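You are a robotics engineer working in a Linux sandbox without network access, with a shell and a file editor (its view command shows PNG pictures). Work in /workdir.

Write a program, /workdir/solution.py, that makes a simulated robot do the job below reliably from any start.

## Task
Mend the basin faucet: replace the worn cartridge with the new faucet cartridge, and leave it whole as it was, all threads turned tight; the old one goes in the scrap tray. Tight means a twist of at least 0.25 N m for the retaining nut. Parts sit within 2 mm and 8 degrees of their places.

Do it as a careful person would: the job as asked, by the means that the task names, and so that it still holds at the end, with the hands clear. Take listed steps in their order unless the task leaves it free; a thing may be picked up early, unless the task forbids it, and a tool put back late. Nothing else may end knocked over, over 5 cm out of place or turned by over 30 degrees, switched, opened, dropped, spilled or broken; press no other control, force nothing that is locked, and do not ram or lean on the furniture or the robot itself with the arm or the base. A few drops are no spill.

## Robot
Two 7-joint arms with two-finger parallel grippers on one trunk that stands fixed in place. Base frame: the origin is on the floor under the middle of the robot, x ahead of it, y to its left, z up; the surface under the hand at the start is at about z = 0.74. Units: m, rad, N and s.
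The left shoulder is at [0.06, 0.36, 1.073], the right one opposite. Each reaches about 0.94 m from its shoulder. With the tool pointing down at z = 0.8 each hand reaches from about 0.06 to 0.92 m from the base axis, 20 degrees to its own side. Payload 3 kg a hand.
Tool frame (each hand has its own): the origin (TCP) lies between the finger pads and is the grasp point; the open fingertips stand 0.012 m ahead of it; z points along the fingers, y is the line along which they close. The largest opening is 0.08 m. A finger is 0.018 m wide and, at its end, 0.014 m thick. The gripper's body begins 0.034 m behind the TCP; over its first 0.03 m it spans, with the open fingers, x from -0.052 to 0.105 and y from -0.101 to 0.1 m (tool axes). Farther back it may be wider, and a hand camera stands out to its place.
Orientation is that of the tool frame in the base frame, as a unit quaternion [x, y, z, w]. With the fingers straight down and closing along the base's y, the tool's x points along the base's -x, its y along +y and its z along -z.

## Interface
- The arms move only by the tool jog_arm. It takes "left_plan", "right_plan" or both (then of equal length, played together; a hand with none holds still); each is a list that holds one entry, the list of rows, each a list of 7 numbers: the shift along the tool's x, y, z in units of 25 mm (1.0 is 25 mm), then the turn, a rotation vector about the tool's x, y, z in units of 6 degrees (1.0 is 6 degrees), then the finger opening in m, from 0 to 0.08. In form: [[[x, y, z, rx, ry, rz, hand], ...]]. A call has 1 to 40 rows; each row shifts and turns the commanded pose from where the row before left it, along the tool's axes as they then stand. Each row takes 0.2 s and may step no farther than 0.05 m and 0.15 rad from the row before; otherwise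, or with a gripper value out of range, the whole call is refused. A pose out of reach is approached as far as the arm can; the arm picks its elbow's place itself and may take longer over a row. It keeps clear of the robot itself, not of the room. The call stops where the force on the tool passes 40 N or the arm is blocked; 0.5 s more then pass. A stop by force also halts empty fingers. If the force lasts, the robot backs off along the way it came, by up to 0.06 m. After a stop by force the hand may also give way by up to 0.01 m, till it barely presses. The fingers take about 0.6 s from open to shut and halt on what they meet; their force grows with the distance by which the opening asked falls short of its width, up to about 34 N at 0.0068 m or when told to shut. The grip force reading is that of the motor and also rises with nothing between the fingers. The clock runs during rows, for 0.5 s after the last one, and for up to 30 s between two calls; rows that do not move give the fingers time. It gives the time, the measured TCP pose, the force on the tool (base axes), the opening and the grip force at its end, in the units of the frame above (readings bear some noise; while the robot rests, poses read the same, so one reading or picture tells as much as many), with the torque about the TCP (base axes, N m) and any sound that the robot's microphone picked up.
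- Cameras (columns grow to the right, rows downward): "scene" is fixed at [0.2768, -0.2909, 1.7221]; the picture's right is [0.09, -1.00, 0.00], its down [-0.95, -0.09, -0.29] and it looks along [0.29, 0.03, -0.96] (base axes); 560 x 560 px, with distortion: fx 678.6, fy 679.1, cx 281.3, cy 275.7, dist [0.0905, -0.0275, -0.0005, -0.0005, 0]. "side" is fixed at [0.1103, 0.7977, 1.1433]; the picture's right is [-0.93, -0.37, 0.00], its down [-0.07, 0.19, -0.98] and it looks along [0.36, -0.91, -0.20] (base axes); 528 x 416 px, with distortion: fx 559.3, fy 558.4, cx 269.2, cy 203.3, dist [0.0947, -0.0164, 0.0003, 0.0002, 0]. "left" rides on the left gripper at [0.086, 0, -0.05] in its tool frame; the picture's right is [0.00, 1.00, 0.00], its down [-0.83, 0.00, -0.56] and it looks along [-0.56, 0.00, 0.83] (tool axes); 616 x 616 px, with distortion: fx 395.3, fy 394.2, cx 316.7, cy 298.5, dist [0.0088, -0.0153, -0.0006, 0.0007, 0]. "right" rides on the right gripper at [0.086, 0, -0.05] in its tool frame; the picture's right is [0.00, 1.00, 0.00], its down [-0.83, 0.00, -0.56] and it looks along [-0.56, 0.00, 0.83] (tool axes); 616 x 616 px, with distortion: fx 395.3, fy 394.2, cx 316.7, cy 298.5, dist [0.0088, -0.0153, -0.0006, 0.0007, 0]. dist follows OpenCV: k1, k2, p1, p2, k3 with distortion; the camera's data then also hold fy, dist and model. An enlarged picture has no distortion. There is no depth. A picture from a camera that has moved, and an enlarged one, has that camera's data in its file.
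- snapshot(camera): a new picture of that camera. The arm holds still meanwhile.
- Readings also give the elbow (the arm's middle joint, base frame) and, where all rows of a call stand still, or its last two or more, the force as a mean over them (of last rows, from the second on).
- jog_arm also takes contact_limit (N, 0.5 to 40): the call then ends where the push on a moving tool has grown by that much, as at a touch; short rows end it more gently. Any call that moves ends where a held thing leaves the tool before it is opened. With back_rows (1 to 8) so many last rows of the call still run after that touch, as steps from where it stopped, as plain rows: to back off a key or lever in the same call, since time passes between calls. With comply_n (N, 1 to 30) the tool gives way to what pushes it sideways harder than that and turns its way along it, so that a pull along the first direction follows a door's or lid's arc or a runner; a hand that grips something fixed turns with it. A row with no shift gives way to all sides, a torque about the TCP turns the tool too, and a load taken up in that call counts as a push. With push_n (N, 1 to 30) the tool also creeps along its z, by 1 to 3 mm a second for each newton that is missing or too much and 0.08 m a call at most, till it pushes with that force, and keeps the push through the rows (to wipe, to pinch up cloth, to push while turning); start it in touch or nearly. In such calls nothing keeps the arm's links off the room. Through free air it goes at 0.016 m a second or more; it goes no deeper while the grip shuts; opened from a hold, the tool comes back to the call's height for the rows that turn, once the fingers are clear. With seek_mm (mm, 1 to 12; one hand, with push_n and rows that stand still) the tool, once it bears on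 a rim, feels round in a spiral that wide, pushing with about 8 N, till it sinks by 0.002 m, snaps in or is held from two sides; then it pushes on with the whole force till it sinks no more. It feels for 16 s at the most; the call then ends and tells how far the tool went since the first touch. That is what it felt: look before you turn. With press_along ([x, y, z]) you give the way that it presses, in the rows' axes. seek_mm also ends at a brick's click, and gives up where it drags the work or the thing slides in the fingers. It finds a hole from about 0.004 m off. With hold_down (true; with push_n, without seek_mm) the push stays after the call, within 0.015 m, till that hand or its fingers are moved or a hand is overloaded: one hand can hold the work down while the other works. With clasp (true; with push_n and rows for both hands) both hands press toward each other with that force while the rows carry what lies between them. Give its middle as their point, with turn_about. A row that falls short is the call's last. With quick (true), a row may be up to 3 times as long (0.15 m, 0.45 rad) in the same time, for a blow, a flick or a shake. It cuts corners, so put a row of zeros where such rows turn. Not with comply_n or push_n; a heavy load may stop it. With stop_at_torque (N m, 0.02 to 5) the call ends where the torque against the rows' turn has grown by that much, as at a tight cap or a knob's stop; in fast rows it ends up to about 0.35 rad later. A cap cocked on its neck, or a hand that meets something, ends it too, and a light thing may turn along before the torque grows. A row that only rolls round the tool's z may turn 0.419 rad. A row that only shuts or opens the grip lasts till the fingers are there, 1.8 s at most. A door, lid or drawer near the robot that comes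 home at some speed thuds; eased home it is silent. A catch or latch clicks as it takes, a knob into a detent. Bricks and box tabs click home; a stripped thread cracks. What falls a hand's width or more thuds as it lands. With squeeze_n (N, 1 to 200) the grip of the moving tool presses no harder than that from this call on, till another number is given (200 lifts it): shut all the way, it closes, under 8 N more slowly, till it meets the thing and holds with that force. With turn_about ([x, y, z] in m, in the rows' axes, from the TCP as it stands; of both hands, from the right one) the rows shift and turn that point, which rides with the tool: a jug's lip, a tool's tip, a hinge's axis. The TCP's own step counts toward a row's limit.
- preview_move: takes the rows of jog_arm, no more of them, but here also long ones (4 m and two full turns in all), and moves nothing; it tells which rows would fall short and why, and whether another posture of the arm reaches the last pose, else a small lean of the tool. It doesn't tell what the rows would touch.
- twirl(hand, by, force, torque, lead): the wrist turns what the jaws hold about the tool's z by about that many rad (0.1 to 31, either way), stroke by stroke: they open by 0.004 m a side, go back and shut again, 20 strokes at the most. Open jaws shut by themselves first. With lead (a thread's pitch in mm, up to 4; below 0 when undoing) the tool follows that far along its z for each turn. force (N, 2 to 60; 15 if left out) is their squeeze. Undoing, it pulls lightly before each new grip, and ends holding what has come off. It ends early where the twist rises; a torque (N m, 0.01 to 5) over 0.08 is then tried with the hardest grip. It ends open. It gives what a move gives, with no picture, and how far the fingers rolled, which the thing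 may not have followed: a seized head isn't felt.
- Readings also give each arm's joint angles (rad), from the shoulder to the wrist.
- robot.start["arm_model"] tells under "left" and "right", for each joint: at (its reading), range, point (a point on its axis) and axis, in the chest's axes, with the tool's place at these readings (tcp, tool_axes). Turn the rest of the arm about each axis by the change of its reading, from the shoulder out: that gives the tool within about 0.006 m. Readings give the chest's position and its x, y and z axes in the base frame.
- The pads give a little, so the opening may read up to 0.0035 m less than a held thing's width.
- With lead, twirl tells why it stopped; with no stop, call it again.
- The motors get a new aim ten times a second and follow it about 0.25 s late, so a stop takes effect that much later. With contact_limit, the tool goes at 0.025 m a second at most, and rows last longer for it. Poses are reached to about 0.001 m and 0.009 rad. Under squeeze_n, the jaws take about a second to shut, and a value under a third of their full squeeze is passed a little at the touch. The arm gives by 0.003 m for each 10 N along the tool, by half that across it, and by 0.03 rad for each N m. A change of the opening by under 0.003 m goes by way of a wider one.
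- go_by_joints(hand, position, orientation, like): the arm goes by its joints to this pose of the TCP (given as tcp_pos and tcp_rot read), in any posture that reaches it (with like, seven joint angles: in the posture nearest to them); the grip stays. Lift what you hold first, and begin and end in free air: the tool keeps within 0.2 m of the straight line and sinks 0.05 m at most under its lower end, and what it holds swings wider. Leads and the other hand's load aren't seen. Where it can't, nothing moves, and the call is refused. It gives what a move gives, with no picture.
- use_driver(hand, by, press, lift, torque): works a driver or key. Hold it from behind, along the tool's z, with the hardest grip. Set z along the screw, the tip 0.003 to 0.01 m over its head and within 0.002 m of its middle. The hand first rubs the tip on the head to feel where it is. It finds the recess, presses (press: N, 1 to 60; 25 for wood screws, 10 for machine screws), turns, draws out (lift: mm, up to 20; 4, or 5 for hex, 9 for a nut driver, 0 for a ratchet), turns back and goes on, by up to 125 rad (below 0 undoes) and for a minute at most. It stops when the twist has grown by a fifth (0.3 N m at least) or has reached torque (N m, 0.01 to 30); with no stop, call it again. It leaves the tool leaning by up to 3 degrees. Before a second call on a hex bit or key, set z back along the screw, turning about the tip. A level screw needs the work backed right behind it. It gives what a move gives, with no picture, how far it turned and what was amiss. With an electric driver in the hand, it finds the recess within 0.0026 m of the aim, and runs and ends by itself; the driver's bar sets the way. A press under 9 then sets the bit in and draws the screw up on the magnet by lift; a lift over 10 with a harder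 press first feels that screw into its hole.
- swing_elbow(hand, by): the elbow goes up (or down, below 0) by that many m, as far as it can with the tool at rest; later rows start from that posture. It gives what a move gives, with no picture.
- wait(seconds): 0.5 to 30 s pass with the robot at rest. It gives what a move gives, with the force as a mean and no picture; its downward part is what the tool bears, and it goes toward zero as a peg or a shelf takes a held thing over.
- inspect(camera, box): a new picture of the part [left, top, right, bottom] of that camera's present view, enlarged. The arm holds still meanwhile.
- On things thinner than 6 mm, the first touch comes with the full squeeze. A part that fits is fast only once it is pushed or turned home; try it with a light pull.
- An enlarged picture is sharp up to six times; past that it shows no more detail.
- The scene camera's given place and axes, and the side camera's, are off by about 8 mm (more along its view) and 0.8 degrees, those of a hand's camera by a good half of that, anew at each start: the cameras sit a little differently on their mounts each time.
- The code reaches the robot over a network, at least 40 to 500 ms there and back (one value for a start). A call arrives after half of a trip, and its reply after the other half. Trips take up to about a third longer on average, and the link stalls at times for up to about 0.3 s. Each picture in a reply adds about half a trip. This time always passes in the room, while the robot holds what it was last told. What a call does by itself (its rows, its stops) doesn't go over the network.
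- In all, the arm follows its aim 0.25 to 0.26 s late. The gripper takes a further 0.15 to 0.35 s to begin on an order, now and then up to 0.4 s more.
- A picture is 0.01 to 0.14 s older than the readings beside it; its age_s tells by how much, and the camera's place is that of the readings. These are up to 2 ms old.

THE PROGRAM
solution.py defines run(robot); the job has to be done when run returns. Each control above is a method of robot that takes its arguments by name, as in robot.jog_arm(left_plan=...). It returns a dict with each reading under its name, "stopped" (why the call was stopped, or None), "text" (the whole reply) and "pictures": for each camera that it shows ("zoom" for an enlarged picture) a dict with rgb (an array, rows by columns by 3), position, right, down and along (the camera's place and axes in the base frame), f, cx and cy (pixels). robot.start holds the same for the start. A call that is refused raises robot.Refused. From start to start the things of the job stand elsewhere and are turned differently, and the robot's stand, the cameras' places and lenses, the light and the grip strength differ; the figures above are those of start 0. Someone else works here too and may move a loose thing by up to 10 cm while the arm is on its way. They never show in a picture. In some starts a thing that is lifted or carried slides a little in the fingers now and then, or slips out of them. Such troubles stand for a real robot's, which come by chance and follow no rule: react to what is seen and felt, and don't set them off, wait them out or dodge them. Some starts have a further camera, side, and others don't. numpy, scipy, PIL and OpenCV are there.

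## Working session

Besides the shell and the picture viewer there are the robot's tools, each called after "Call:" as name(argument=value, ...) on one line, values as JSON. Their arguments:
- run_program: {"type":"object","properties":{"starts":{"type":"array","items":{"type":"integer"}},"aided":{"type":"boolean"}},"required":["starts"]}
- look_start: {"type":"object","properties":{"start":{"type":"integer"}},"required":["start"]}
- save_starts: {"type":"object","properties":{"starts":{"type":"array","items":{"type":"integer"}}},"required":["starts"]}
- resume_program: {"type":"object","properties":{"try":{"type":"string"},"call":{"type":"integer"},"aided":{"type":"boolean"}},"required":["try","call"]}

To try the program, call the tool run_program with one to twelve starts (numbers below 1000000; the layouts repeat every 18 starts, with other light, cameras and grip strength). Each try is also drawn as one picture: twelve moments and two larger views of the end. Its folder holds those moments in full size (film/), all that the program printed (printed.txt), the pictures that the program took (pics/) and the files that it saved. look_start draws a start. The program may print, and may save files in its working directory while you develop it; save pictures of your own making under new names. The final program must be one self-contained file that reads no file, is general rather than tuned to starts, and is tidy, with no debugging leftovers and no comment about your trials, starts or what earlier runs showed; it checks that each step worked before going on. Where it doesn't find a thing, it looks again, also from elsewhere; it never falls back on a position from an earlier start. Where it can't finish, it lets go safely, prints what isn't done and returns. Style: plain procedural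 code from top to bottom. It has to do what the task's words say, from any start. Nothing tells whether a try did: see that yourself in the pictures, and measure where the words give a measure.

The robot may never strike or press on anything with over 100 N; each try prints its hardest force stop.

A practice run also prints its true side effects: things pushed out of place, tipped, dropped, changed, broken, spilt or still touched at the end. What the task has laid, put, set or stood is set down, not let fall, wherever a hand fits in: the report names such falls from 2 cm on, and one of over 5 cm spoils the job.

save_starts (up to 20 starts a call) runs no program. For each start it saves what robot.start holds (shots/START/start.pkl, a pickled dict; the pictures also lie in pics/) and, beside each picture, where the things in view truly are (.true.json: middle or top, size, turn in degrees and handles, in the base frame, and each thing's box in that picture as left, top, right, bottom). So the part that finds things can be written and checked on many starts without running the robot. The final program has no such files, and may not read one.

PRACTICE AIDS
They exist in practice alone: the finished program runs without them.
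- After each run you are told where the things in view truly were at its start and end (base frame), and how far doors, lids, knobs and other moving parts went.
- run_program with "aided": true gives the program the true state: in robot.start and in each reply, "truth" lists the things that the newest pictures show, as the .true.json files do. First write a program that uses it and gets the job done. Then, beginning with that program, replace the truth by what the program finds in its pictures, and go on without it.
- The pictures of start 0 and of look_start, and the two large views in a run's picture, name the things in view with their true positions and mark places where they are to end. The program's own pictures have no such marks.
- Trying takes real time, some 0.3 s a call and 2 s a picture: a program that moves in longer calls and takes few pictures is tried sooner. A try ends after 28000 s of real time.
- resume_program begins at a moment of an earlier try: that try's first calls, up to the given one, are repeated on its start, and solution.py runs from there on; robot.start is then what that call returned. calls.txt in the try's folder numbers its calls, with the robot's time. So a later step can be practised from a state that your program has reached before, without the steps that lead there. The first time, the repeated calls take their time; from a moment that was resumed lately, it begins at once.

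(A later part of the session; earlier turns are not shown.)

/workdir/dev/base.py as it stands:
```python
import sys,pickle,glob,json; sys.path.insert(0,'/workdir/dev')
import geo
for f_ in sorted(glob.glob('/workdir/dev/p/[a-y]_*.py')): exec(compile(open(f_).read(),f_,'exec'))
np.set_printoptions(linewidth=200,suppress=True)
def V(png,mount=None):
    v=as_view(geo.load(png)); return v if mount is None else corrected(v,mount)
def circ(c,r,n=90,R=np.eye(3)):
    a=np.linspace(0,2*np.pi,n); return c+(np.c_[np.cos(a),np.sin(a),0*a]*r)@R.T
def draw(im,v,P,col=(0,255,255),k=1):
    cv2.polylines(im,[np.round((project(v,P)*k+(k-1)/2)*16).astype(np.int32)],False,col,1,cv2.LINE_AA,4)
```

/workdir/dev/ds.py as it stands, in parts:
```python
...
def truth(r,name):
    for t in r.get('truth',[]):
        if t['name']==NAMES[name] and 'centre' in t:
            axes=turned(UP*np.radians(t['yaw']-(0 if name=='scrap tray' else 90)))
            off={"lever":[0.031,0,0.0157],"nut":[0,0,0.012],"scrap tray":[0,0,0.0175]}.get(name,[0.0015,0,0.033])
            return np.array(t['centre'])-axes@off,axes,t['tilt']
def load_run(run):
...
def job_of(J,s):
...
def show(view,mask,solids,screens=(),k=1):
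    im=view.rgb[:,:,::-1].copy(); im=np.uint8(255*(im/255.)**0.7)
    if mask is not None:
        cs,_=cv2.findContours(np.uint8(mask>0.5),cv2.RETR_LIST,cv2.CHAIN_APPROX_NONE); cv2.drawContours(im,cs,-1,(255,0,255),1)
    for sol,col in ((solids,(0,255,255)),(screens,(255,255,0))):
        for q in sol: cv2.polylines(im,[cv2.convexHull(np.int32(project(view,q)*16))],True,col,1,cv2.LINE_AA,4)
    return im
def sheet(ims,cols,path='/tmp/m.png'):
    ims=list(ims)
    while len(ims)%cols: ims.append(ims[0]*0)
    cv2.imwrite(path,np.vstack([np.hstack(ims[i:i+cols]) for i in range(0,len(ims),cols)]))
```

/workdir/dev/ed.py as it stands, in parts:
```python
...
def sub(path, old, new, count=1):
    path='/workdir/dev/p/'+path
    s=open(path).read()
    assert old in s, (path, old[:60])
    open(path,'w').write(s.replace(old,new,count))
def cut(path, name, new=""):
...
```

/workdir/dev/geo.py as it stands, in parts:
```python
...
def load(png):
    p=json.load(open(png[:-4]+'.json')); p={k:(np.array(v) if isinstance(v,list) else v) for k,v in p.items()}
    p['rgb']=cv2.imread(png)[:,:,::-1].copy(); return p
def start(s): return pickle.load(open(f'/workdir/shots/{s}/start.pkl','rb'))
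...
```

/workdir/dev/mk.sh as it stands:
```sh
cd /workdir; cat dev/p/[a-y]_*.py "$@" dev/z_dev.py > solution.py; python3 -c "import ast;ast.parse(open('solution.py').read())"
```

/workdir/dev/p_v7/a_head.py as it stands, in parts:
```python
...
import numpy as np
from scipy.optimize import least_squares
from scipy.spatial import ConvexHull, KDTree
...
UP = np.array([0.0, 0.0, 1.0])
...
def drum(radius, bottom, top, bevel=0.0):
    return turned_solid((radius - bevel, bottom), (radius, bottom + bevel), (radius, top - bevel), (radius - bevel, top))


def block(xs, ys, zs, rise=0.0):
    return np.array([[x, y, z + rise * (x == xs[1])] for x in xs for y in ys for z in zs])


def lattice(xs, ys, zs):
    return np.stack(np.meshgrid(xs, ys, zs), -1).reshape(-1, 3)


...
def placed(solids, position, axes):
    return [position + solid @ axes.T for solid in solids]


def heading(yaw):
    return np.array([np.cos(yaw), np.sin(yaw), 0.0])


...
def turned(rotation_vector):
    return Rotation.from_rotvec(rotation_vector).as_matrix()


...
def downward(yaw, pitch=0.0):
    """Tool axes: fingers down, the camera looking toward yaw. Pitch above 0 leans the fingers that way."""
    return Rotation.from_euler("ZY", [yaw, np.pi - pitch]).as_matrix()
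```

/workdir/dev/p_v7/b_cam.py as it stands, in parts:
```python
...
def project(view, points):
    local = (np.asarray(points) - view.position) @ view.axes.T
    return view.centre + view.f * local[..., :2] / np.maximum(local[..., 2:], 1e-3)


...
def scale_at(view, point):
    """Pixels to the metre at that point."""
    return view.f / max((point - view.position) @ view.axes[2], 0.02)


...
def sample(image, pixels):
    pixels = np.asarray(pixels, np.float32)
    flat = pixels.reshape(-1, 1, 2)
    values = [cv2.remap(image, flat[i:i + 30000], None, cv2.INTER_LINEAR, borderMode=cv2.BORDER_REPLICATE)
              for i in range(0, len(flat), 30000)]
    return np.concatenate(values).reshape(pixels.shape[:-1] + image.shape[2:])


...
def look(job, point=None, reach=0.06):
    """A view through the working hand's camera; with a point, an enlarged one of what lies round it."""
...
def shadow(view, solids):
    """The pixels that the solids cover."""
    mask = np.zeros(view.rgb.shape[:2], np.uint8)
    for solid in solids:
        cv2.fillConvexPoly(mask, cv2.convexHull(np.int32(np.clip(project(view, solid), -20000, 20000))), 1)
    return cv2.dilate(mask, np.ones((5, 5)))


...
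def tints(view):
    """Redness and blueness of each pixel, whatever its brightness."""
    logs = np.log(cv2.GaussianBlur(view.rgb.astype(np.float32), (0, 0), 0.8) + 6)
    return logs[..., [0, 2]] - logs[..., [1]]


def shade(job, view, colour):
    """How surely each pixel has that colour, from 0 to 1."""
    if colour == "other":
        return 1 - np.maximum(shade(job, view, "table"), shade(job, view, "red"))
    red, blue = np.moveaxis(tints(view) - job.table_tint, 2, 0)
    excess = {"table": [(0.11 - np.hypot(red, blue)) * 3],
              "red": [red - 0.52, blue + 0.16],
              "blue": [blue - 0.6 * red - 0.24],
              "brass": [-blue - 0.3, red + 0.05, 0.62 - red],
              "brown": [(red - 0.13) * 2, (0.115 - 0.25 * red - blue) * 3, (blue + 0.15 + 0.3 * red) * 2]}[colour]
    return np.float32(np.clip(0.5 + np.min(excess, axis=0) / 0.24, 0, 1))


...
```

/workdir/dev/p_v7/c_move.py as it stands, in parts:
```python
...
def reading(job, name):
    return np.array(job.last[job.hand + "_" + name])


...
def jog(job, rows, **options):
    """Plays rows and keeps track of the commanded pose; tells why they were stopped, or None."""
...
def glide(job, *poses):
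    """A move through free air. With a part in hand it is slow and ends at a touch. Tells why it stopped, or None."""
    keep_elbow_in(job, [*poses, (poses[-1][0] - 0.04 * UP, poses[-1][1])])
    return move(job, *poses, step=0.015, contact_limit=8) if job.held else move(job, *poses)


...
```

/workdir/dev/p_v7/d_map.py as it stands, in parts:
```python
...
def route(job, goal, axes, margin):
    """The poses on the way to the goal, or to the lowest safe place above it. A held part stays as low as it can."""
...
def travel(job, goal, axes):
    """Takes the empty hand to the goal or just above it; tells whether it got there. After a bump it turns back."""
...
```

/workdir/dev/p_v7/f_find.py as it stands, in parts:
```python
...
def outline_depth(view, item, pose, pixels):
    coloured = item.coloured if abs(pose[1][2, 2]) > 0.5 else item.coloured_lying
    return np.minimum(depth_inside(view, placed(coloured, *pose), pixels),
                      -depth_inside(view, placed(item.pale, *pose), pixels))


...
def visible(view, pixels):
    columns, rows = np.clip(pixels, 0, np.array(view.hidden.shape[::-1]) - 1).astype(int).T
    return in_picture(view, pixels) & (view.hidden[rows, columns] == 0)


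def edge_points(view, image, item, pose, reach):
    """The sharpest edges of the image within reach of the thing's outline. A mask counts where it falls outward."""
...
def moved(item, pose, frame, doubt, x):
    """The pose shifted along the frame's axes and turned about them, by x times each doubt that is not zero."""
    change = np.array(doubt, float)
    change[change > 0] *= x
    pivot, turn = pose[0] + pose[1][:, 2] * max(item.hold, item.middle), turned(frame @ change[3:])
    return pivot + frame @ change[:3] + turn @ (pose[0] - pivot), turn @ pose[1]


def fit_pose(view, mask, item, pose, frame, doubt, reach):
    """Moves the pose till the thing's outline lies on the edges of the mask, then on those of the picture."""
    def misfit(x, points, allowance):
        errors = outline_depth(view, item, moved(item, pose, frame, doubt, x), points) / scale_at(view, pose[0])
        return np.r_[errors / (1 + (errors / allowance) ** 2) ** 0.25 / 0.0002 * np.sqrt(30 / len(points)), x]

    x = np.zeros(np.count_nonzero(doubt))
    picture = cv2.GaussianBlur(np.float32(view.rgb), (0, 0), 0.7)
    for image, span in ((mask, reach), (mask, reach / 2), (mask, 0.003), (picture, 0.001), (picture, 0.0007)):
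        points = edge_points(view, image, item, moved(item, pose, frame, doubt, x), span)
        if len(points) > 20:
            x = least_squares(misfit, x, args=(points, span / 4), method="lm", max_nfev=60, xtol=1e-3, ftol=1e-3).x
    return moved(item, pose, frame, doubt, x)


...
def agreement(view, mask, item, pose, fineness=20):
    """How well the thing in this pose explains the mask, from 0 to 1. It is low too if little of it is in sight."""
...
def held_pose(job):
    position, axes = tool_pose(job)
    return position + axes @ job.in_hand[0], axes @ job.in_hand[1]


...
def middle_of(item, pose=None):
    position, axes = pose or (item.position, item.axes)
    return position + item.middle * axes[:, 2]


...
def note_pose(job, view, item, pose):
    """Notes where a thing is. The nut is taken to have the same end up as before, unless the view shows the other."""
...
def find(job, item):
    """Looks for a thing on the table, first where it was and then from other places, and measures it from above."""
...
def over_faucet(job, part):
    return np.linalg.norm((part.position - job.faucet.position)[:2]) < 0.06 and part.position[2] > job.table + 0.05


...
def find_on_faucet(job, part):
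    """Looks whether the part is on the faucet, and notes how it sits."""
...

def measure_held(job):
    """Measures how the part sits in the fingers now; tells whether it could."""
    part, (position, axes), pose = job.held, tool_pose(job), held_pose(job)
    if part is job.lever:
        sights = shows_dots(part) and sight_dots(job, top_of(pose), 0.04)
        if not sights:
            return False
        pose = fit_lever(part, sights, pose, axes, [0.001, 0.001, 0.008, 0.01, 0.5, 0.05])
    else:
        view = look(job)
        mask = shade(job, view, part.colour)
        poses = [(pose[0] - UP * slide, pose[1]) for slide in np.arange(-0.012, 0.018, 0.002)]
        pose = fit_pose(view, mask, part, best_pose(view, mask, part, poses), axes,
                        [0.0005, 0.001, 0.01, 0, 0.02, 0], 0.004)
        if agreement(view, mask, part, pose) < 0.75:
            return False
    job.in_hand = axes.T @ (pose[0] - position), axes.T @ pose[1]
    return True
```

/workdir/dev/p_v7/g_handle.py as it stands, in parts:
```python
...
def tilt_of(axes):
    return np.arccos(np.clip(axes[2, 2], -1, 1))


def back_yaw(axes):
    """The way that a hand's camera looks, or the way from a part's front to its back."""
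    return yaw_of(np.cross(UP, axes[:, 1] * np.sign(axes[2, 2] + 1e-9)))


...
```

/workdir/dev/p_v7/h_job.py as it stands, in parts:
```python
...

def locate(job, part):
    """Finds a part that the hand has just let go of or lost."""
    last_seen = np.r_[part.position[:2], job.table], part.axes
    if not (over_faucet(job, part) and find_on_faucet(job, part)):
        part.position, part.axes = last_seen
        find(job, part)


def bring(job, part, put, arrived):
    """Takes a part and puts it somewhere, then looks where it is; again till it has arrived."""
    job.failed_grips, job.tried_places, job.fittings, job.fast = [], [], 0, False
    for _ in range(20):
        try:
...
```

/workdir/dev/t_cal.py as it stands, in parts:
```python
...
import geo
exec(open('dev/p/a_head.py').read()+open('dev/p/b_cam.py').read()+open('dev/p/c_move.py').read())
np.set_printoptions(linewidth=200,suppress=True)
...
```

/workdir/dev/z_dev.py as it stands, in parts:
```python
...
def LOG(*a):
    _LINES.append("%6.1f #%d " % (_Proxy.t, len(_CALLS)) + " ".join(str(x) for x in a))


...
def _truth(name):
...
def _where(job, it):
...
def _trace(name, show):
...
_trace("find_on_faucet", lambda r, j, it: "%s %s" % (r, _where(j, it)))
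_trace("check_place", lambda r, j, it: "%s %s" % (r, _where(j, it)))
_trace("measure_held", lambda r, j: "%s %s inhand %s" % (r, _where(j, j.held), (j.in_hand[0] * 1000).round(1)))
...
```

```bash
cd /workdir && cat > dev/t_brown.py <<'EOF'
exec(open('/workdir/dev/ds.py').read())
rows=[]
for run in sorted(glob.glob('runs/04[39]_*')):
    S,J=load_run(run); h=J['hand']; out={'worn':[], 'plate':[], 'tray':[], 'table':[]}
    for s in S:
        if s.cam!=h or s.kind!='snapshot' or not s.state or s.state['things']['faucet'][0] is None: continue
        t=truth(s.reply,'worn cartridge')
        if not t or t[2]>3 or (t[0][2]>0.76 and np.linalg.norm((t[0]-J['faucet'].position)[:2])<0.004 and t[0][2]<0.815): continue
        job=job_of(J,s); v=s.view
        T=tints(v)-job.table_tint; L=np.log(v.rgb[...,1].astype(np.float32)+6)
        m=cv2.erode(shadow(v,placed(job.old.solids,t[0],t[1])),np.ones((11,11)))&(v.hidden==0)
        if s.state['held'] and s.state['held']!='worn cartridge': continue
        f=job.faucet
        pl=cv2.erode(shadow(v,placed([block((-.045,.038),(-.07,.07),(0.02,0.02))],f.position,f.axes)),np.ones((9,9)))&(cv2.dilate(shadow(v,placed(f.solids[2:]+[drum(.03,0,.16)],f.position,f.axes))|v.hidden,np.ones((15,15)))==0)
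        tb=shade(job,v,'table')>0.9
        if m.sum()>300 and tb.sum()>5000:
            l0=np.median(L[tb])
            out['worn'].append(np.c_[T[m>0],L[m>0]-l0][::5])
            if pl.sum()>300: out['plate'].append(np.c_[T[pl>0],L[pl>0]-l0][::5])
    s='%s tt %s '%(run[5:],J['table_tint'].round(2))
    for k in ('worn','plate'):
        if out[k]:
            a=np.vstack(out[k]); p=np.percentile(a,[10,50,90],axis=0)
            s+='| %s r %s b %s L %s '%(k,*[' '.join('%5.2f'%x for x in p[:,j]) for j in range(3)])
    print(s); rows.append((run,{k:np.vstack(v) for k,v in out.items() if v}))
pickle.dump(rows,open('/tmp/brown.pkl','wb'))
EOF
python dev/t_brown.py
```

```text
043_start225 tt [-0.17 -0.14] | worn r  0.26  0.32  0.70 b -0.25 -0.08 -0.00 L -1.53 -0.61  0.09 | plate r  0.17  0.18  0.21 b  0.03  0.09  0.10 L  0.03  0.58  0.90 
043_start226 tt [-0.1 -0.2] 
043_start227 tt [-0.1  -0.21] | worn r  0.27  0.34  0.87 b -0.30 -0.10 -0.01 L -1.68 -0.78  0.07 | plate r  0.17  0.18  0.21 b  0.03  0.09  0.10 L -0.08  0.54  0.81 
043_start228 tt [-0.11 -0.19] | worn r  0.25  0.31  0.53 b -0.21 -0.06 -0.00 L -0.91 -0.10  0.47 | plate r  0.17  0.19  0.20 b  0.04  0.06  0.09 L  0.10  0.40  0.68 
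043_start229 tt [-0.15 -0.23] | worn r  0.26  0.32  0.55 b -0.23 -0.07  0.00 L -1.26 -0.44  0.11 | plate r  0.18  0.19  0.20 b  0.05  0.06  0.10 L  0.13  0.34  0.64 
043_start230 tt [-0.13 -0.22] | worn r  0.28  0.38  0.80 b -0.26 -0.08  0.01 L -1.33 -0.60  0.13 | plate r  0.18  0.18  0.21 b  0.05  0.09  0.10 L  0.04  0.50  0.87 
043_start231 tt [-0.1  -0.26] | worn r  0.26  0.33  0.80 b -0.27 -0.08  0.00 L -1.31 -0.54  0.09 | plate r  0.17  0.18  0.21 b  0.04  0.09  0.11 L  0.02  0.50  0.90 
043_start232 tt [-0.13 -0.21] | worn r  0.27  0.33  0.63 b -0.24 -0.08 -0.00 L -1.33 -0.55  0.13 | plate r  0.17  0.18  0.21 b  0.04  0.08  0.10 L  0.03  0.48  0.98 
043_start233 tt [-0.08 -0.27] | worn r  0.26  0.35  0.81 b -0.27 -0.08  0.00 L -1.39 -0.55  0.12 | plate r  0.16  0.18  0.21 b  0.05  0.10  0.12 L  0.04  0.52  0.94 
043_start234 tt [-0.14 -0.2 ] | worn r  0.25  0.32  0.67 b -0.26 -0.08 -0.00 L -1.43 -0.58  0.12 | plate r  0.17  0.17  0.19 b  0.04  0.09  0.09 L  0.04  0.52  0.72 
043_start235 tt [-0.1  -0.28] | worn r  0.26  0.33  0.73 b -0.27 -0.09 -0.01 L -1.34 -0.72  0.11 | plate r  0.10  0.16  0.19 b  0.06  0.11  0.19 L  0.23  0.58  0.84 
043_start236 tt [-0.14 -0.24] | worn r  0.27  0.33  0.67 b -0.27 -0.08 -0.00 L -1.37 -0.55  0.06 | plate r  0.18  0.18  0.20 b  0.04  0.09  0.10 L  0.12  0.57  0.87 
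049_start239 tt [-0.07 -0.31] | worn r  0.26  0.34  0.63 b -0.26 -0.07  0.01 L -1.41 -0.53  0.11 | plate r  0.16  0.18  0.21 b  0.04  0.10  0.12 L  0.01  0.46  0.90 
049_start249 tt [-0.14 -0.27] | worn r  0.27  0.34  0.77 b -0.27 -0.09 -0.01 L -1.54 -0.71  0.07 | plate r  0.17  0.18  0.21 b  0.04  0.10  0.11 L -0.01  0.56  0.83 
049_start250 tt [-0.1  -0.26] | worn r  0.26  0.30  0.41 b -0.23 -0.07 -0.01 L -0.92 -0.26  0.24 | plate r  0.16  0.17  0.20 b  0.05  0.10  0.11 L  0.14  0.61  0.82 
049_start251 tt [-0.13 -0.24] | worn r  0.27  0.35  0.75 b -0.27 -0.08  0.01 L -1.27 -0.58  0.12 | plate r  0.15  0.18  0.20 b  0.05  0.09  0.11 L  0.21  0.53  0.84 
049_start252 tt [-0.11 -0.25] | worn r  0.26  0.34  0.66 b -0.28 -0.09 -0.01 L -1.65 -0.68  0.09 | plate r  0.17  0.17  0.20 b  0.04  0.09  0.10 L  0.00  0.51  0.69 
049_start253 tt [-0.14 -0.2 ] | worn r  0.26  0.34  0.79 b -0.28 -0.08  0.00 L -1.33 -0.59  0.19 | plate r  0.17  0.18  0.20 b  0.05  0.09  0.11 L  0.24  0.58  0.92 
049_start254 tt [-0.13 -0.16] | worn r  0.27  0.34  0.71 b -0.28 -0.08 -0.00 L -1.34 -0.53  0.08 | plate r  0.18  0.18  0.21 b  0.04  0.09  0.09 L  0.06  0.56  0.85 
049_start255 tt [-0.13 -0.17] | worn r  0.27  0.36  0.81 b -0.30 -0.10 -0.01 L -1.41 -0.75  0.06 | plate r  0.17  0.18  0.21 b  0.03  0.08  0.10 L -0.07  0.49  0.86 
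049_start256 tt [-0.14 -0.2 ] | worn r  0.26  0.32  0.56 b -0.24 -0.08 -0.01 L -1.28 -0.47  0.14 | plate r  0.17  0.18  0.21 b  0.04  0.08  0.09 L  0.12  0.44  0.71 
049_start257 tt [-0.16 -0.2 ] | worn r  0.27  0.34  0.62 b -0.27 -0.10 -0.01 L -1.59 -0.75  0.03 | plate r  0.18  0.18  0.21 b  0.03  0.09  0.11 L -0.05  0.52  0.92 
049_start258 tt [-0.1  -0.18] | worn r  0.17  0.33  0.76 b -0.26 -0.07  0.03 L -1.32 -0.46  0.07 | plate r  0.17  0.18  0.20 b  0.04  0.09  0.11 L  0.21  0.58  0.88 
049_start259 tt [-0.08 -0.24] | worn r  0.23  0.31  0.67 b -0.30 -0.10 -0.02 L -1.45 -0.72  0.04 | plate r  0.12  0.14  0.16 b  0.03  0.08  0.11 L -0.03  0.27  0.74 
```

```bash
cd /workdir && cat > /tmp/h.py <<'EOF'
import pickle,numpy as np,cv2
rows=pickle.load(open('/tmp/brown.pkl','rb'))
im=np.zeros((600,900,3),np.float32)
for k,ch in (('worn',2),('plate',1)):
    a=np.vstack([r[k] for _,r in rows if k in r])
    H,_,_=np.histogram2d(-a[:,1],a[:,0],bins=(200,300),range=((-0.2,0.4),(0,0.9)))
    im[...,ch]=cv2.resize(np.clip(np.log1p(H)/np.log1p(H.max()),0,1),(900,600),interpolation=cv2.INTER_NEAREST)
im=np.uint8(im*255)
P=lambda r,b:(int(r*1000),int((0.2-b)*1000))
for r in np.arange(0,0.9,0.1): cv2.line(im,P(r,0.2),P(r,-0.4),(70,70,70)); cv2.putText(im,'%.1f'%r,P(r,0.18),0,0.4,(255,255,255))
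for b in np.arange(-0.4,0.2,0.1): cv2.line(im,P(0,b),P(0.9,b),(70,70,70)); cv2.putText(im,'%.1f'%b,P(0,b),0,0.4,(255,255,255))
cv2.line(im,P(0.13,0.2),P(0.13,-0.4),(255,255,0)); cv2.line(im,P(0,0.115),P(0.9,0.115-0.225),(255,255,0)); cv2.line(im,P(0,-0.15),P(0.9,-0.42),(255,255,0))
cv2.imwrite('/tmp/m.png',im)
for name,f in {'now':lambda r,b:(r>0.13)&(0.115-0.25*r-b>0)&(b+0.15+0.3*r>0),'A':lambda r,b:(r-b>0.21)&(0.115-0.25*r-b>0)&(b+0.15+0.3*r>0),'B':lambda r,b:(r-b>0.19)&(0.115-0.25*r-b>0)&(b+0.15+0.3*r>0)}.items():
    print(name,[ (k,np.round(np.percentile([f(r[k][:,0],r[k][:,1]).mean() for _,r in rows if k in r],[0,50,100]),2)) for k in ('worn','plate')])
EOF
python /tmp/h.py
```

```text
now [('worn', array([0.91, 0.98, 1.  ])), ('plate', array([0.2 , 0.32, 0.61]))]
A [('worn', array([0.87, 0.96, 0.99])), ('plate', array([0., 0., 0.]))]
B [('worn', array([0.88, 0.97, 1.  ])), ('plate', array([0.  , 0.  , 0.03]))]
```

View /tmp/m.png

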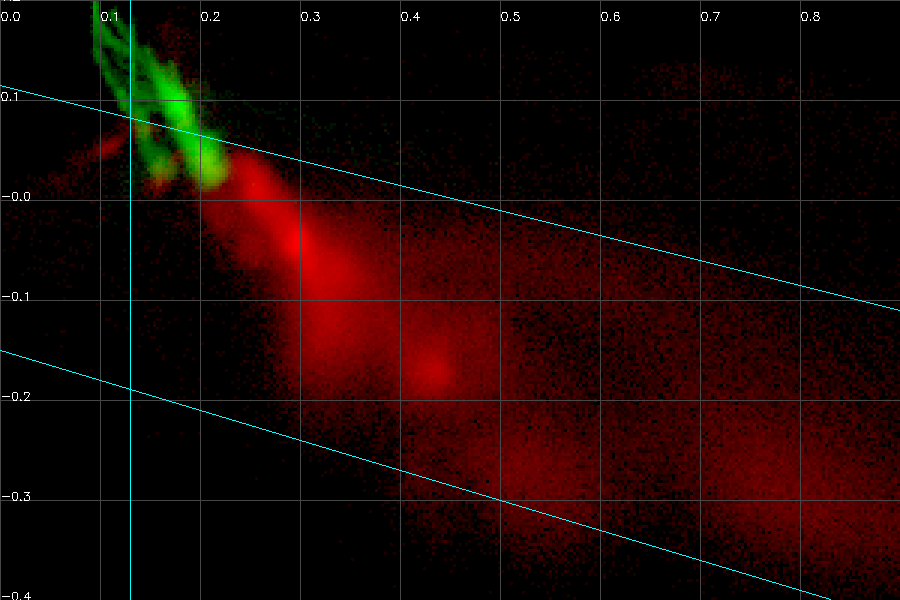

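```bash
cd /workdir && cat > /tmp/e.py <<'EOF'
exec(open('/workdir/dev/ed.py').read())
sub('b_cam.py','"brown": [(red - 0.13) * 2,','"brown": [(red - blue - 0.2) * 3,')
cut('f_find.py','fit_pose','''
def fit_pose(sights, item, pose, frame, doubt, reach):
    """Moves the pose till the thing's outline in each view lies on the edges of its mask, then on those of the picture."""
    def misfit(x, edges, allowance):
        now = moved(item, pose, frame, doubt, x)
        errors = np.concatenate([outline_depth(view, item, now, points) / scale_at(view, pose[0]) for view, points in edges])
        return np.r_[errors / (1 + (errors / allowance) ** 2) ** 0.25 / 0.0002 * np.sqrt(30 / len(errors)), x]

    x = np.zeros(np.count_nonzero(doubt))
    pictures = [(view, cv2.GaussianBlur(np.float32(view.rgb), (0, 0), 0.7)) for view, _ in sights]
    for images, span in ((sights, reach), (sights, reach / 2), (sights, 0.003), (pictures, 0.001), (pictures, 0.0007)):
        edges = [(view, edge_points(view, image, item, moved(item, pose, frame, doubt, x), span)) for view, image in images]
        if sum(len(points) for _, points in edges) > 20:
            x = least_squares(misfit, x, args=(edges, span / 4), method="lm", max_nfev=60, xtol=1e-3, ftol=1e-3).x
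    return moved(item, pose, frame, doubt, x)
''')
import re
p='/workdir/dev/p/f_find.py'; s=open(p).read()
s=s.replace('fit_pose(view, mask, ','fit_pose([(view, mask)], ')
open(p,'w').write(s)
sub('f_find.py','def measure_held(job):','''def fit_freely(job, sights, part, point):
    """The pose near the point that fits several views best, at any height and tilt."""
    def score(pose, fineness=8):
        return np.mean([agreement(view, mask, part, pose, fineness) for view, mask in sights])

    def posed(middle, axes):
        return middle - part.middle * axes[:, 2], axes

    across, heights = np.arange(-0.072, 0.073, 0.004), np.arange(0, 0.17, 0.004)
    space = lattice(point[0] + across, point[1] + across, job.table + heights)
    inside = np.min([sample(mask, project(view, space)) * visible(view, project(view, space)) for view, mask in sights], 0)
    middle = space[gaussian_filter(inside.reshape(len(across), len(across), -1), 100 * part.radius).argmax()]
    leans = [turned(tilt * heading(yaw)) for tilt in np.linspace(0, np.pi / (2 if part is job.nut else 1), 11)
             for yaw in np.linspace(0, 2 * np.pi, 1 + int(20 * np.sin(tilt)), endpoint=False)]
    starts = sorted((posed(middle, axes) for axes in leans), key=score)[-4:]
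    pose = max((fit_pose(sights, part, pose, pose[1], [0.02, 0.02, 0.02, 0.4, 0.4, 0], 0.008) for pose in starts), key=score)
    spins = [posed(middle_of(part, pose), pose[1] @ turned(UP * spin)) for spin in np.arange(36) * np.pi / 18]
    pose = max(spins, key=lambda pose: score(pose, 40))
    pose = fit_pose(sights, part, pose, pose[1], [0.005, 0.005, 0.005, 0.1, 0.1, 0.3], 0.004)
    return pose, score(pose, 20)


def find_perched(job, part, point):
    """Looks from three sides for a part that rests on something near that point; tells whether it is there."""
    sights = []
    job.opening = 0.08
    for turn in (0, -1.2, 1.2):
        travel(job, point + 0.1 * UP, downward(job.neutral + turn))
        view = look(job, point, 0.075)
        sights.append((view, shade(job, view, part.colour)))
    pose, score = fit_freely(job, sights, part, point)
    if score > 0.7:
        note_pose(job, sights[0][0], part, pose)
    return score > 0.7


def measure_held(job):''')
sub('a_head.py','from scipy.optimize','from scipy.ndimage import gaussian_filter\nfrom scipy.optimize')
cut('h_job.py','locate','''
def locate(job, part):
    """Finds a part that the hand has just let go of or lost."""
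    last_seen = np.r_[part.position[:2], job.table], part.axes
    if over_faucet(job, part):
        if (job.fast or part is job.lever) and find_on_faucet(job, part):
            return
        if part is not job.lever and find_perched(job, part, job.faucet.position + 0.11 * UP) and over_faucet(job, part):
            return
    part.position, part.axes = last_seen
    find(job, part)
''')
EOF
python /tmp/e.py
cat > dev/x_perch.py <<'EOF'

# practice only: lets parts go near the faucet's top
_carry, _DROPS, _RNG = carry, {}, []


def carry(job, goal, axes):
    if not _RNG:
        _RNG.append(np.random.default_rng(int(job.robot.start["pictures"]["scene"]["rgb"].sum())))
    rng, part, key = _RNG[0], job.held, len(job.to_do)
    upright = tilt_of(held_pose(job)[1]) < 0.1 and tilt_of(-job.aim_axes) < 0.1
    if part is job.lever or not upright or _DROPS.get(key, 0) >= 2:
        return _carry(job, goal, axes)
    _DROPS[key] = _DROPS.get(key, 0) + 1
    where = job.faucet.position + rng.uniform(0.002, 0.028) * heading(rng.uniform(0, 2 * np.pi)) + UP * (0.15 if part is job.nut else 0.108)
    turn = axes if key < 4 else job.aim_axes
    turn = turn if tilt_of(-turn) < 0.1 else job.aim_axes
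    glide(job, *route(job, where - turn @ job.in_hand[0], turn, 0.016))
    job.robot.jog_arm(**{job.hand + "_plan": [[[0, 0, 0, 0, 0, 0, min(0.08, float(reading(job, "grip_width")) + 0.002)]] * 3]})
    LOG("DROP", part.name, "from", ((held_pose(job)[0] - job.faucet.position) @ job.faucet.axes * 1000).round())
    for camera in (job.hand, "scene"):
        job.robot.snapshot(camera=camera)
        t = _truth(part.name)
        if t:
            LOG("LANDED", ((t[0] - job.faucet.position) @ job.faucet.axes * 1000).round(), "tilt %s" % t[2])
            break
    jog(job, [[0, 0, 0, 0, 0, 0, job.opening]])
    return _carry(job, goal, axes)
EOF
python - <<'EOF'
p='/workdir/dev/z_dev.py'; s=open(p).read()
s=s.replace('_trace("check_place"','_trace("find_perched", lambda r, j, it, *a: "%s %s" % (r, _where(j, it)))\n_trace("fit_freely", lambda r, j, s, it, *a: "%.2f" % r[1])\n_trace("check_place"')
open(p,'w').write(s)
EOF
cat > dev/t_perch.py <<'EOF'
exec(open('/workdir/dev/ds.py').read())
import time
S,J=load_run('runs/049_start250'); S={s.i:s for s in S}
job=job_of(J,S[119]); sights=[]
for i in (120,122,124):
    job_of(J,S[i]); sights.append((S[i].view,shade(job,S[i].view,'brown')))
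t=time.time(); pose,sc=fit_freely(job,sights,job.old,job.faucet.position+0.11*UP); print(time.time()-t)
tr=truth(S[120].reply,'worn cartridge'); print(sc,(pose[0]-tr[0])*1000,np.degrees(tilt_of(pose[1])),np.degrees(back_yaw(pose[1])-back_yaw(tr[1])))
sheet([cv2.resize(show(v,m,placed(job.old.solids,*pose)),(400,400),interpolation=cv2.INTER_AREA) for v,m in sights],3)
EOF
python dev/t_perch.py
```

```text
6.365812301635742
0.8517346333299395 [ 0.84986522  0.14373695 -0.08741095] 1.0269145932611647 -2.8245384014557158
```

View /tmp/m.png

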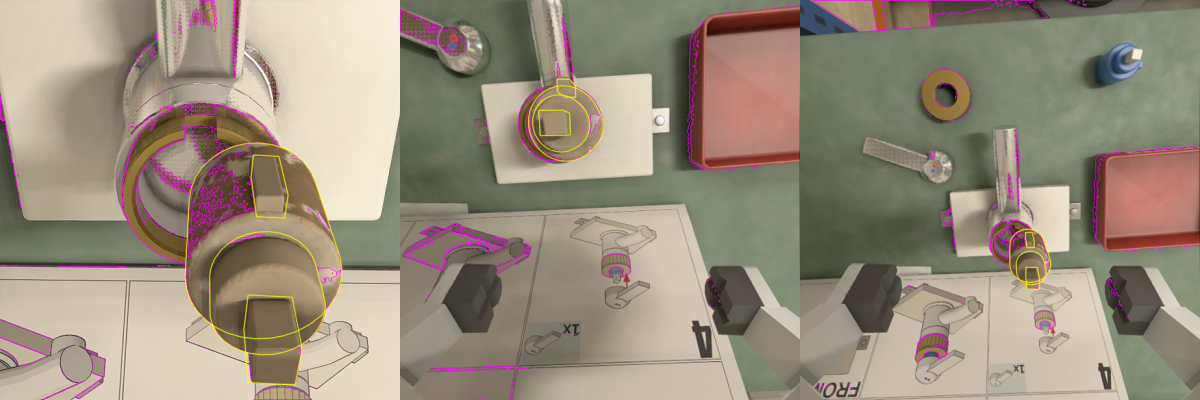

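```bash
cd /workdir && sed -i 's/(blue + 0.15 + 0.3 \* red) \* 2/(blue + 0.19 + 0.3 * red) * 2/' dev/p/b_cam.py && grep -n '"brown"' dev/p/b_cam.py && sh dev/mk.sh dev/x_perch.py
```

```text
157:              "brown": [(red - blue - 0.2) * 3, (0.115 - 0.25 * red - blue) * 3, (blue + 0.19 + 0.3 * red) * 2]}[colour]
```

Call:
run_program(starts=[260,261,262,263,264,265,266,271], aided=true)

```text
start 260: the program ran to its end; ended at 260 s after 125 calls; force stops 0; side effects: none; picture: runs/050_start260/film.png
truly, at the start (base frame, m): faucet cartridge middle [0.426, -0.355, 0.773], turned 138.0 degrees; retaining nut middle [0.59, -0.32, 0.839], turned -90.0 degrees; faucet lever middle [0.559, -0.32, 0.88], turned -90.0 degrees; worn cartridge middle [0.588, -0.32, 0.843], turned -90.0 degrees; scrap tray top [0.625, -0.13, 0.744], turned -87.0 degrees; number zero tile middle [0.475, 0.017, 0.789], turned -90.0 degrees; number three tile middle [0.475, 0.058, 0.789], turned -90.0 degrees; number nine tile middle [0.475, 0.099, 0.789], turned -90.0 degrees; number one tile middle [0.475, 0.14, 0.789], turned -90.0 degrees; number six tile middle [0.475, 0.181, 0.789], turned -90.0 degrees; tile holder middle [0.475, 0.14, 0.754], turned -90.0 degrees; scrap tray middle [0.625, -0.13, 0.757], turned -87.0 degrees; measuring jug middle [0.17, -0.773, 1.02], turned 180.0 degrees; oak number board middle [0.6, 0.14, 0.757], turned -90.0 degrees; number zero tile middle [0.475, 0.222, 0.789], turned -90.0 degrees; number eight tile middle [0.475, 0.263, 0.789], turned -90.0 degrees
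truly, at the end (base frame, m): faucet cartridge middle [0.426, -0.355, 0.773], turned 138.0 degrees; retaining nut middle [0.695, -0.279, 0.752], turned 20.0 degrees; faucet lever middle [0.507, -0.448, 0.756], turned -7.0 degrees; worn cartridge middle [0.588, -0.32, 0.843], turned -90.0 degrees; scrap tray top [0.625, -0.13, 0.744], turned -87.0 degrees; leaflet middle [0.822, -0.351, 0.873], turned -95.0 degrees; scrap tray middle [0.625, -0.13, 0.757], turned -87.0 degrees; number one tile middle [0.475, 0.14, 0.789], turned -90.0 degrees; number nine tile middle [0.475, 0.099, 0.789], turned -90.0 degrees; number six tile middle [0.475, 0.181, 0.789], turned -90.0 degrees; number three tile middle [0.475, 0.058, 0.789], turned -90.0 degrees; number zero tile middle [0.475, 0.222, 0.789], turned -90.0 degrees; number zero tile middle [0.475, 0.017, 0.789], turned -90.0 degrees; number eight tile middle [0.475, 0.263, 0.789], turned -90.0 degrees; tile holder middle [0.475, 0.14, 0.754], turned -90.0 degrees
Stopped: GiveUp('the nut was not found')
Not done: take the nut off; put the worn cartridge in the scrap tray; put the new cartridge in; screw the nut tight; press the lever on

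start 261: the program ran to its end; ended at 939 s after 453 calls; force stops 0; side effects: none; picture: runs/050_start261/film.png
truly, at the start (base frame, m): faucet cartridge middle [0.43, -0.19, 0.773], turned -34.0 degrees; retaining nut middle [0.54, -0.32, 0.839], turned -90.0 degrees; faucet lever middle [0.509, -0.32, 0.88], turned -90.0 degrees; worn cartridge middle [0.538, -0.32, 0.843], turned -90.0 degrees; scrap tray top [0.575, -0.13, 0.744], turned -87.0 degrees; number zero tile middle [0.425, 0.017, 0.789], turned -90.0 degrees; number three tile middle [0.425, 0.058, 0.789], turned -90.0 degrees; measuring jug middle [0.12, -0.773, 1.02], turned 180.0 degrees; number nine tile middle [0.425, 0.099, 0.789], turned -90.0 degrees; number one tile middle [0.425, 0.14, 0.789], turned -90.0 degrees; number six tile middle [0.425, 0.181, 0.789], turned -90.0 degrees; leaflet middle [0.764, -0.386, 0.873], turned -87.0 degrees; tile holder middle [0.425, 0.14, 0.754], turned -90.0 degrees
truly, at the end (base frame, m): faucet cartridge middle [0.538, -0.32, 0.843], turned -90.0 degrees; retaining nut middle [0.641, -0.372, 0.752], turned 138.0 degrees; faucet lever middle [0.455, -0.438, 0.756], turned -22.0 degrees; worn cartridge middle [0.581, -0.128, 0.762], turned -35.0 degrees; scrap tray top [0.575, -0.13, 0.744], turned -87.0 degrees; leaflet middle [0.764, -0.386, 0.873], turned -87.0 degrees; scrap tray middle [0.575, -0.13, 0.757], turned -87.0 degrees; number nine tile middle [0.425, 0.099, 0.789], turned -90.0 degrees; number three tile middle [0.425, 0.058, 0.789], turned -90.0 degrees; number one tile middle [0.425, 0.14, 0.789], turned -90.0 degrees; number zero tile middle [0.425, 0.017, 0.789], turned -90.0 degrees; number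 six tile middle [0.425, 0.181, 0.789], turned -90.0 degrees; number zero tile middle [0.425, 0.222, 0.789], turned -90.0 degrees; tile holder middle [0.425, 0.14, 0.754], turned -90.0 degrees; number eight tile middle [0.425, 0.263, 0.789], turned -90.0 degrees
Stopped: GiveUp('the nut was not found')
Not done: screw the nut tight; press the lever on

start 262: the program ran to its end; ended at 244 s after 124 calls; force stops 0; side effects: none; picture: runs/050_start262/film.png
truly, at the start (base frame, m): faucet cartridge middle [0.383, -0.191, 0.773], turned 162.0 degrees; retaining nut middle [0.54, -0.32, 0.839], turned -90.0 degrees; faucet lever middle [0.509, -0.32, 0.88], turned -90.0 degrees; worn cartridge middle [0.538, -0.32, 0.843], turned -90.0 degrees; scrap tray top [0.534, -0.123, 0.744], turned 48.0 degrees; number zero tile middle [0.425, 0.017, 0.789], turned -90.0 degrees; number three tile middle [0.425, 0.058, 0.789], turned -90.0 degrees; number nine tile middle [0.425, 0.099, 0.789], turned -90.0 degrees; number one tile middle [0.425, 0.14, 0.789], turned -90.0 degrees; oak number board middle [0.55, 0.14, 0.757], turned -90.0 degrees; scrap tray middle [0.534, -0.123, 0.757], turned 48.0 degrees; number six tile middle [0.425, 0.181, 0.789], turned -90.0 degrees; tile holder middle [0.425, 0.14, 0.754], turned -90.0 degrees; number zero tile middle [0.425, 0.222, 0.789], turned -90.0 degrees
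truly, at the end (base frame, m): faucet cartridge middle [0.383, -0.191, 0.773], turned 162.0 degrees; retaining nut middle [0.389, -0.96, 0.767], turned 116.0 degrees; faucet lever middle [0.446, -0.439, 0.756], turned -24.0 degrees; worn cartridge middle [0.538, -0.32, 0.843], turned -92.0 degrees; scrap tray top [0.534, -0.123, 0.744], turned 48.0 degrees; leaflet middle [0.777, -0.431, 0.873], turned -91.0 degrees; scrap tray middle [0.534, -0.123, 0.757], turned 48.0 degrees; number six tile middle [0.425, 0.181, 0.789], turned -90.0 degrees; number one tile middle [0.425, 0.14, 0.789], turned -90.0 degrees; number zero tile middle [0.425, 0.222, 0.789], turned -90.0 degrees; number nine tile middle [0.425, 0.099, 0.789], turned -90.0 degrees; number three tile middle [0.425, 0.058, 0.789], turned -90.0 degrees; number zero tile middle [0.425, 0.017, 0.789], turned -90.0 degrees; tile holder middle [0.425, 0.14, 0.754], turned -90.0 degrees
Stopped: GiveUp('the nut was not found')
Not done: take the nut off; put the worn cartridge in the scrap tray; put the new cartridge in; screw the nut tight; press the lever on

start 263: the program ran to its end; ended at 263 s after 125 calls; force stops 0; side effects: none; picture: runs/050_start263/film.png
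truly, at the start (base frame, m): faucet cartridge middle [0.496, -0.187, 0.773], turned -179.0 degrees; retaining nut middle [0.64, -0.32, 0.839], turned -90.0 degrees; faucet lever middle [0.609, -0.32, 0.88], turned -90.0 degrees; worn cartridge middle [0.638, -0.32, 0.843], turned -90.0 degrees; scrap tray top [0.675, -0.13, 0.744], turned -87.0 degrees; number zero tile middle [0.525, 0.017, 0.789], turned -90.0 degrees; number three tile middle [0.525, 0.058, 0.789], turned -90.0 degrees; number nine tile middle [0.525, 0.099, 0.789], turned -90.0 degrees; number one tile middle [0.525, 0.14, 0.789], turned -90.0 degrees; number six tile middle [0.525, 0.181, 0.789], turned -90.0 degrees; tile holder middle [0.525, 0.14, 0.754], turned -90.0 degrees; number zero tile middle [0.525, 0.222, 0.789], turned -90.0 degrees; oak number board middle [0.65, 0.14, 0.757], turned -90.0 degrees; number eight tile middle [0.525, 0.263, 0.789], turned -90.0 degrees; scrap tray middle [0.675, -0.13, 0.757], turned -87.0 degrees; measuring jug middle [0.22, -0.773, 1.02], turned 180.0 degrees
truly, at the end (base frame, m): faucet cartridge middle [0.496, -0.187, 0.773], turned -179.0 degrees; retaining nut middle [0.636, -0.319, 0.848], turned -86.0 degrees; faucet lever middle [0.554, -0.436, 0.756], turned -24.0 degrees; worn cartridge middle [0.638, -0.32, 0.843], turned -91.0 degrees; scrap tray top [0.675, -0.13, 0.744], turned -87.0 degrees; leaflet middle [0.88, -0.367, 0.873], turned -94.0 degrees; scrap tray middle [0.675, -0.13, 0.757], turned -87.0 degrees; number one tile middle [0.525, 0.14, 0.789], turned -90.0 degrees; number six tile middle [0.525, 0.181, 0.789], turned -90.0 degrees; number nine tile middle [0.525, 0.099, 0.789], turned -90.0 degrees; number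 zero tile middle [0.525, 0.222, 0.789], turned -90.0 degrees; number three tile middle [0.525, 0.058, 0.789], turned -90.0 degrees; number eight tile middle [0.525, 0.263, 0.789], turned -90.0 degrees; number zero tile middle [0.525, 0.017, 0.789], turned -90.0 degrees; tile holder middle [0.525, 0.14, 0.754], turned -90.0 degrees
Stopped: GiveUp('the nut was not found')
Not done: take the nut off; put the worn cartridge in the scrap tray; put the new cartridge in; screw the nut tight; press the lever on

start 264: the program ran to its end; ended at 261 s after 126 calls; force stops 0; side effects: none; picture: runs/050_start264/film.png
truly, at the start (base frame, m): faucet cartridge middle [0.424, -0.241, 0.773], turned -109.0 degrees; retaining nut middle [0.54, -0.32, 0.839], turned -90.0 degrees; faucet lever middle [0.509, -0.32, 0.88], turned -90.0 degrees; worn cartridge middle [0.538, -0.32, 0.843], turned -90.0 degrees; scrap tray top [0.477, -0.097, 0.744], turned 10.0 degrees; number zero tile middle [0.425, 0.017, 0.789], turned -90.0 degrees; oak number board middle [0.55, 0.14, 0.757], turned -90.0 degrees; number three tile middle [0.425, 0.058, 0.789], turned -90.0 degrees; number nine tile middle [0.425, 0.099, 0.789], turned -90.0 degrees; scrap tray middle [0.477, -0.097, 0.757], turned 10.0 degrees; number one tile middle [0.425, 0.14, 0.789], turned -90.0 degrees; number six tile middle [0.425, 0.181, 0.789], turned -90.0 degrees; tile holder middle [0.425, 0.14, 0.754], turned -90.0 degrees; number zero tile middle [0.425, 0.222, 0.789], turned -90.0 degrees; number eight tile middle [0.425, 0.263, 0.789], turned -90.0 degrees
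truly, at the end (base frame, m): faucet cartridge middle [0.424, -0.241, 0.773], turned -109.0 degrees; retaining nut middle [0.541, -0.327, 0.86], turned -67.0 degrees; faucet lever middle [0.451, -0.442, 0.756], turned -23.0 degrees; worn cartridge middle [0.538, -0.32, 0.843], turned -89.0 degrees; scrap tray top [0.477, -0.097, 0.744], turned 10.0 degrees; leaflet middle [0.764, -0.368, 0.873], turned -88.0 degrees; number six tile middle [0.425, 0.181, 0.789], turned -90.0 degrees; number zero tile middle [0.425, 0.222, 0.789], turned -90.0 degrees; number one tile middle [0.425, 0.14, 0.789], turned -90.0 degrees; number eight tile middle [0.425, 0.263, 0.789], turned -90.0 degrees; number nine tile middle [0.425, 0.099, 0.789], turned -90.0 degrees; scrap tray middle [0.477, -0.097, 0.757], turned 10.0 degrees; number three tile middle [0.425, 0.058, 0.789], turned -90.0 degrees; number zero tile middle [0.425, 0.017, 0.789], turned -90.0 degrees; tile holder middle [0.425, 0.14, 0.754], turned -90.0 degrees; oak number board middle [0.55, 0.14, 0.757], turned -90.0 degrees
Stopped: GiveUp('the nut was not found')
Not done: take the nut off; put the worn cartridge in the scrap tray; put the new cartridge in; screw the nut tight; press the lever on

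start 265: the program ran to its end; ended at 306 s after 153 calls; force stops 0; side effects: none; picture: runs/050_start265/film.png
truly, at the start (base frame, m): faucet cartridge middle [0.402, -0.034, 0.773], turned -76.0 degrees; retaining nut middle [0.59, -0.32, 0.839], turned -90.0 degrees; faucet lever middle [0.559, -0.32, 0.88], turned -90.0 degrees; worn cartridge middle [0.588, -0.32, 0.843], turned -90.0 degrees; scrap tray top [0.553, -0.141, 0.744], turned -97.0 degrees; number zero tile middle [0.475, 0.017, 0.789], turned -90.0 degrees; number three tile middle [0.475, 0.058, 0.789], turned -90.0 degrees; number nine tile middle [0.475, 0.099, 0.789], turned -90.0 degrees; number one tile middle [0.475, 0.14, 0.789], turned -90.0 degrees; number six tile middle [0.475, 0.181, 0.789], turned -90.0 degrees; scrap tray middle [0.553, -0.141, 0.757], turned -97.0 degrees; tile holder middle [0.475, 0.14, 0.754], turned -90.0 degrees; number zero tile middle [0.475, 0.222, 0.789], turned -90.0 degrees; oak number board middle [0.6, 0.14, 0.757], turned -90.0 degrees; number eight tile middle [0.475, 0.263, 0.789], turned -90.0 degrees
truly, at the end (base frame, m): faucet cartridge middle [0.402, -0.034, 0.773], turned -76.0 degrees; retaining nut middle [0.595, -0.315, 0.86], turned -87.0 degrees; faucet lever middle [0.559, -0.48, 0.756], turned -16.0 degrees; worn cartridge middle [0.588, -0.32, 0.843], turned -91.0 degrees; scrap tray top [0.553, -0.141, 0.744], turned -97.0 degrees; leaflet middle [0.781, -0.242, 0.873], turned -102.0 degrees; scrap tray middle [0.553, -0.141, 0.757], turned -97.0 degrees; number one tile middle [0.475, 0.14, 0.789], turned -90.0 degrees; number six tile middle [0.475, 0.181, 0.789], turned -90.0 degrees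; number nine tile middle [0.475, 0.099, 0.789], turned -90.0 degrees; number zero tile middle [0.475, 0.222, 0.789], turned -90.0 degrees; number three tile middle [0.475, 0.058, 0.789], turned -90.0 degrees; number eight tile middle [0.475, 0.263, 0.789], turned -90.0 degrees; number zero tile middle [0.475, 0.017, 0.789], turned -90.0 degrees; tile holder middle [0.475, 0.14, 0.754], turned -90.0 degrees
Stopped: GiveUp('the nut was not found')
Not done: take the nut off; put the worn cartridge in the scrap tray; put the new cartridge in; screw the nut tight; press the lever on

start 266: the program ran to its end; ended at 268 s after 125 calls; force stops 0; side effects: none; picture: runs/050_start266/film.png
truly, at the start (base frame, m): faucet cartridge middle [0.434, -0.18, 0.773], turned -111.0 degrees; retaining nut middle [0.54, -0.32, 0.839], turned -90.0 degrees; faucet lever middle [0.509, -0.32, 0.88], turned -90.0 degrees; worn cartridge middle [0.538, -0.32, 0.843], turned -90.0 degrees; scrap tray top [0.575, -0.13, 0.744], turned -87.0 degrees; number zero tile middle [0.425, 0.017, 0.789], turned -90.0 degrees; number three tile middle [0.425, 0.058, 0.789], turned -90.0 degrees; number nine tile middle [0.425, 0.099, 0.789], turned -90.0 degrees; number one tile middle [0.425, 0.14, 0.789], turned -90.0 degrees; number six tile middle [0.425, 0.181, 0.789], turned -90.0 degrees; tile holder middle [0.425, 0.14, 0.754], turned -90.0 degrees; scrap tray middle [0.575, -0.13, 0.757], turned -87.0 degrees; number zero tile middle [0.425, 0.222, 0.789], turned -90.0 degrees; measuring jug middle [0.12, -0.773, 1.02], turned 180.0 degrees; oak number board middle [0.55, 0.14, 0.757], turned -90.0 degrees
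truly, at the end (base frame, m): faucet cartridge middle [0.434, -0.18, 0.773], turned -111.0 degrees; retaining nut middle [0.56, -0.945, 0.767], turned 118.0 degrees; faucet lever middle [0.456, -0.444, 0.756], turned -23.0 degrees; worn cartridge middle [0.538, -0.32, 0.843], turned -90.0 degrees; scrap tray top [0.575, -0.13, 0.744], turned -87.0 degrees; leaflet middle [0.781, -0.345, 0.873], turned -87.0 degrees; scrap tray middle [0.575, -0.13, 0.757], turned -87.0 degrees; number nine tile middle [0.425, 0.099, 0.789], turned -90.0 degrees; number one tile middle [0.425, 0.14, 0.789], turned -90.0 degrees; number three tile middle [0.425, 0.058, 0.789], turned -90.0 degrees; number six tile middle [0.425, 0.181, 0.789], turned -90.0 degrees; number zero tile middle [0.425, 0.017, 0.789], turned -90.0 degrees; number zero tile middle [0.425, 0.222, 0.789], turned -90.0 degrees; tile holder middle [0.425, 0.14, 0.754], turned -90.0 degrees
Stopped: GiveUp('the nut was not found')
Not done: take the nut off; put the worn cartridge in the scrap tray; put the new cartridge in; screw the nut tight; press the lever on

start 271: the program ran to its end; ended at 280 s after 127 calls; force stops 0; side effects: none; picture: runs/050_start271/film.png
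truly, at the start (base frame, m): faucet cartridge middle [0.685, 0.191, 0.773], turned 175.0 degrees; retaining nut middle [0.75, 0.297, 0.839], turned -45.0 degrees; faucet lever middle [0.728, 0.275, 0.88], turned -45.0 degrees; worn cartridge middle [0.748, 0.296, 0.843], turned -45.0 degrees; scrap tray top [0.64, 0.456, 0.744], turned -42.0 degrees; number zero tile middle [0.43, 0.454, 0.789], turned -45.0 degrees; number three tile middle [0.401, 0.483, 0.789], turned -45.0 degrees; number nine tile middle [0.372, 0.512, 0.789], turned -45.0 degrees; number one tile middle [0.343, 0.541, 0.789], turned -45.0 degrees; measuring jug middle [0.773, -0.32, 1.02], turned -135.0 degrees; scrap tray middle [0.64, 0.456, 0.757], turned -42.0 degrees; tile holder middle [0.343, 0.541, 0.754], turned -45.0 degrees; oak number board middle [0.431, 0.629, 0.757], turned -45.0 degrees
truly, at the end (base frame, m): faucet cartridge middle [0.685, 0.191, 0.773], turned 175.0 degrees; retaining nut middle [0.747, 0.3, 0.848], turned -33.0 degrees; faucet lever middle [0.602, 0.31, 0.756], turned -115.0 degrees; worn cartridge middle [0.748, 0.296, 0.843], turned -47.0 degrees; scrap tray top [0.64, 0.456, 0.744], turned -42.0 degrees; leaflet middle [0.931, 0.456, 0.873], turned -44.0 degrees; scrap tray middle [0.64, 0.456, 0.757], turned -42.0 degrees; number zero tile middle [0.43, 0.454, 0.789], turned -45.0 degrees; spares tub lid middle [0.582, -0.511, 1.054], turned -135.0 degrees; spares tub middle [0.582, -0.511, 0.998], turned -135.0 degrees
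Stopped: GiveUp('the nut was not found')
Not done: take the nut off; put the worn cartridge in the scrap tray; put the new cartridge in; screw the nut tight; press the lever on
```

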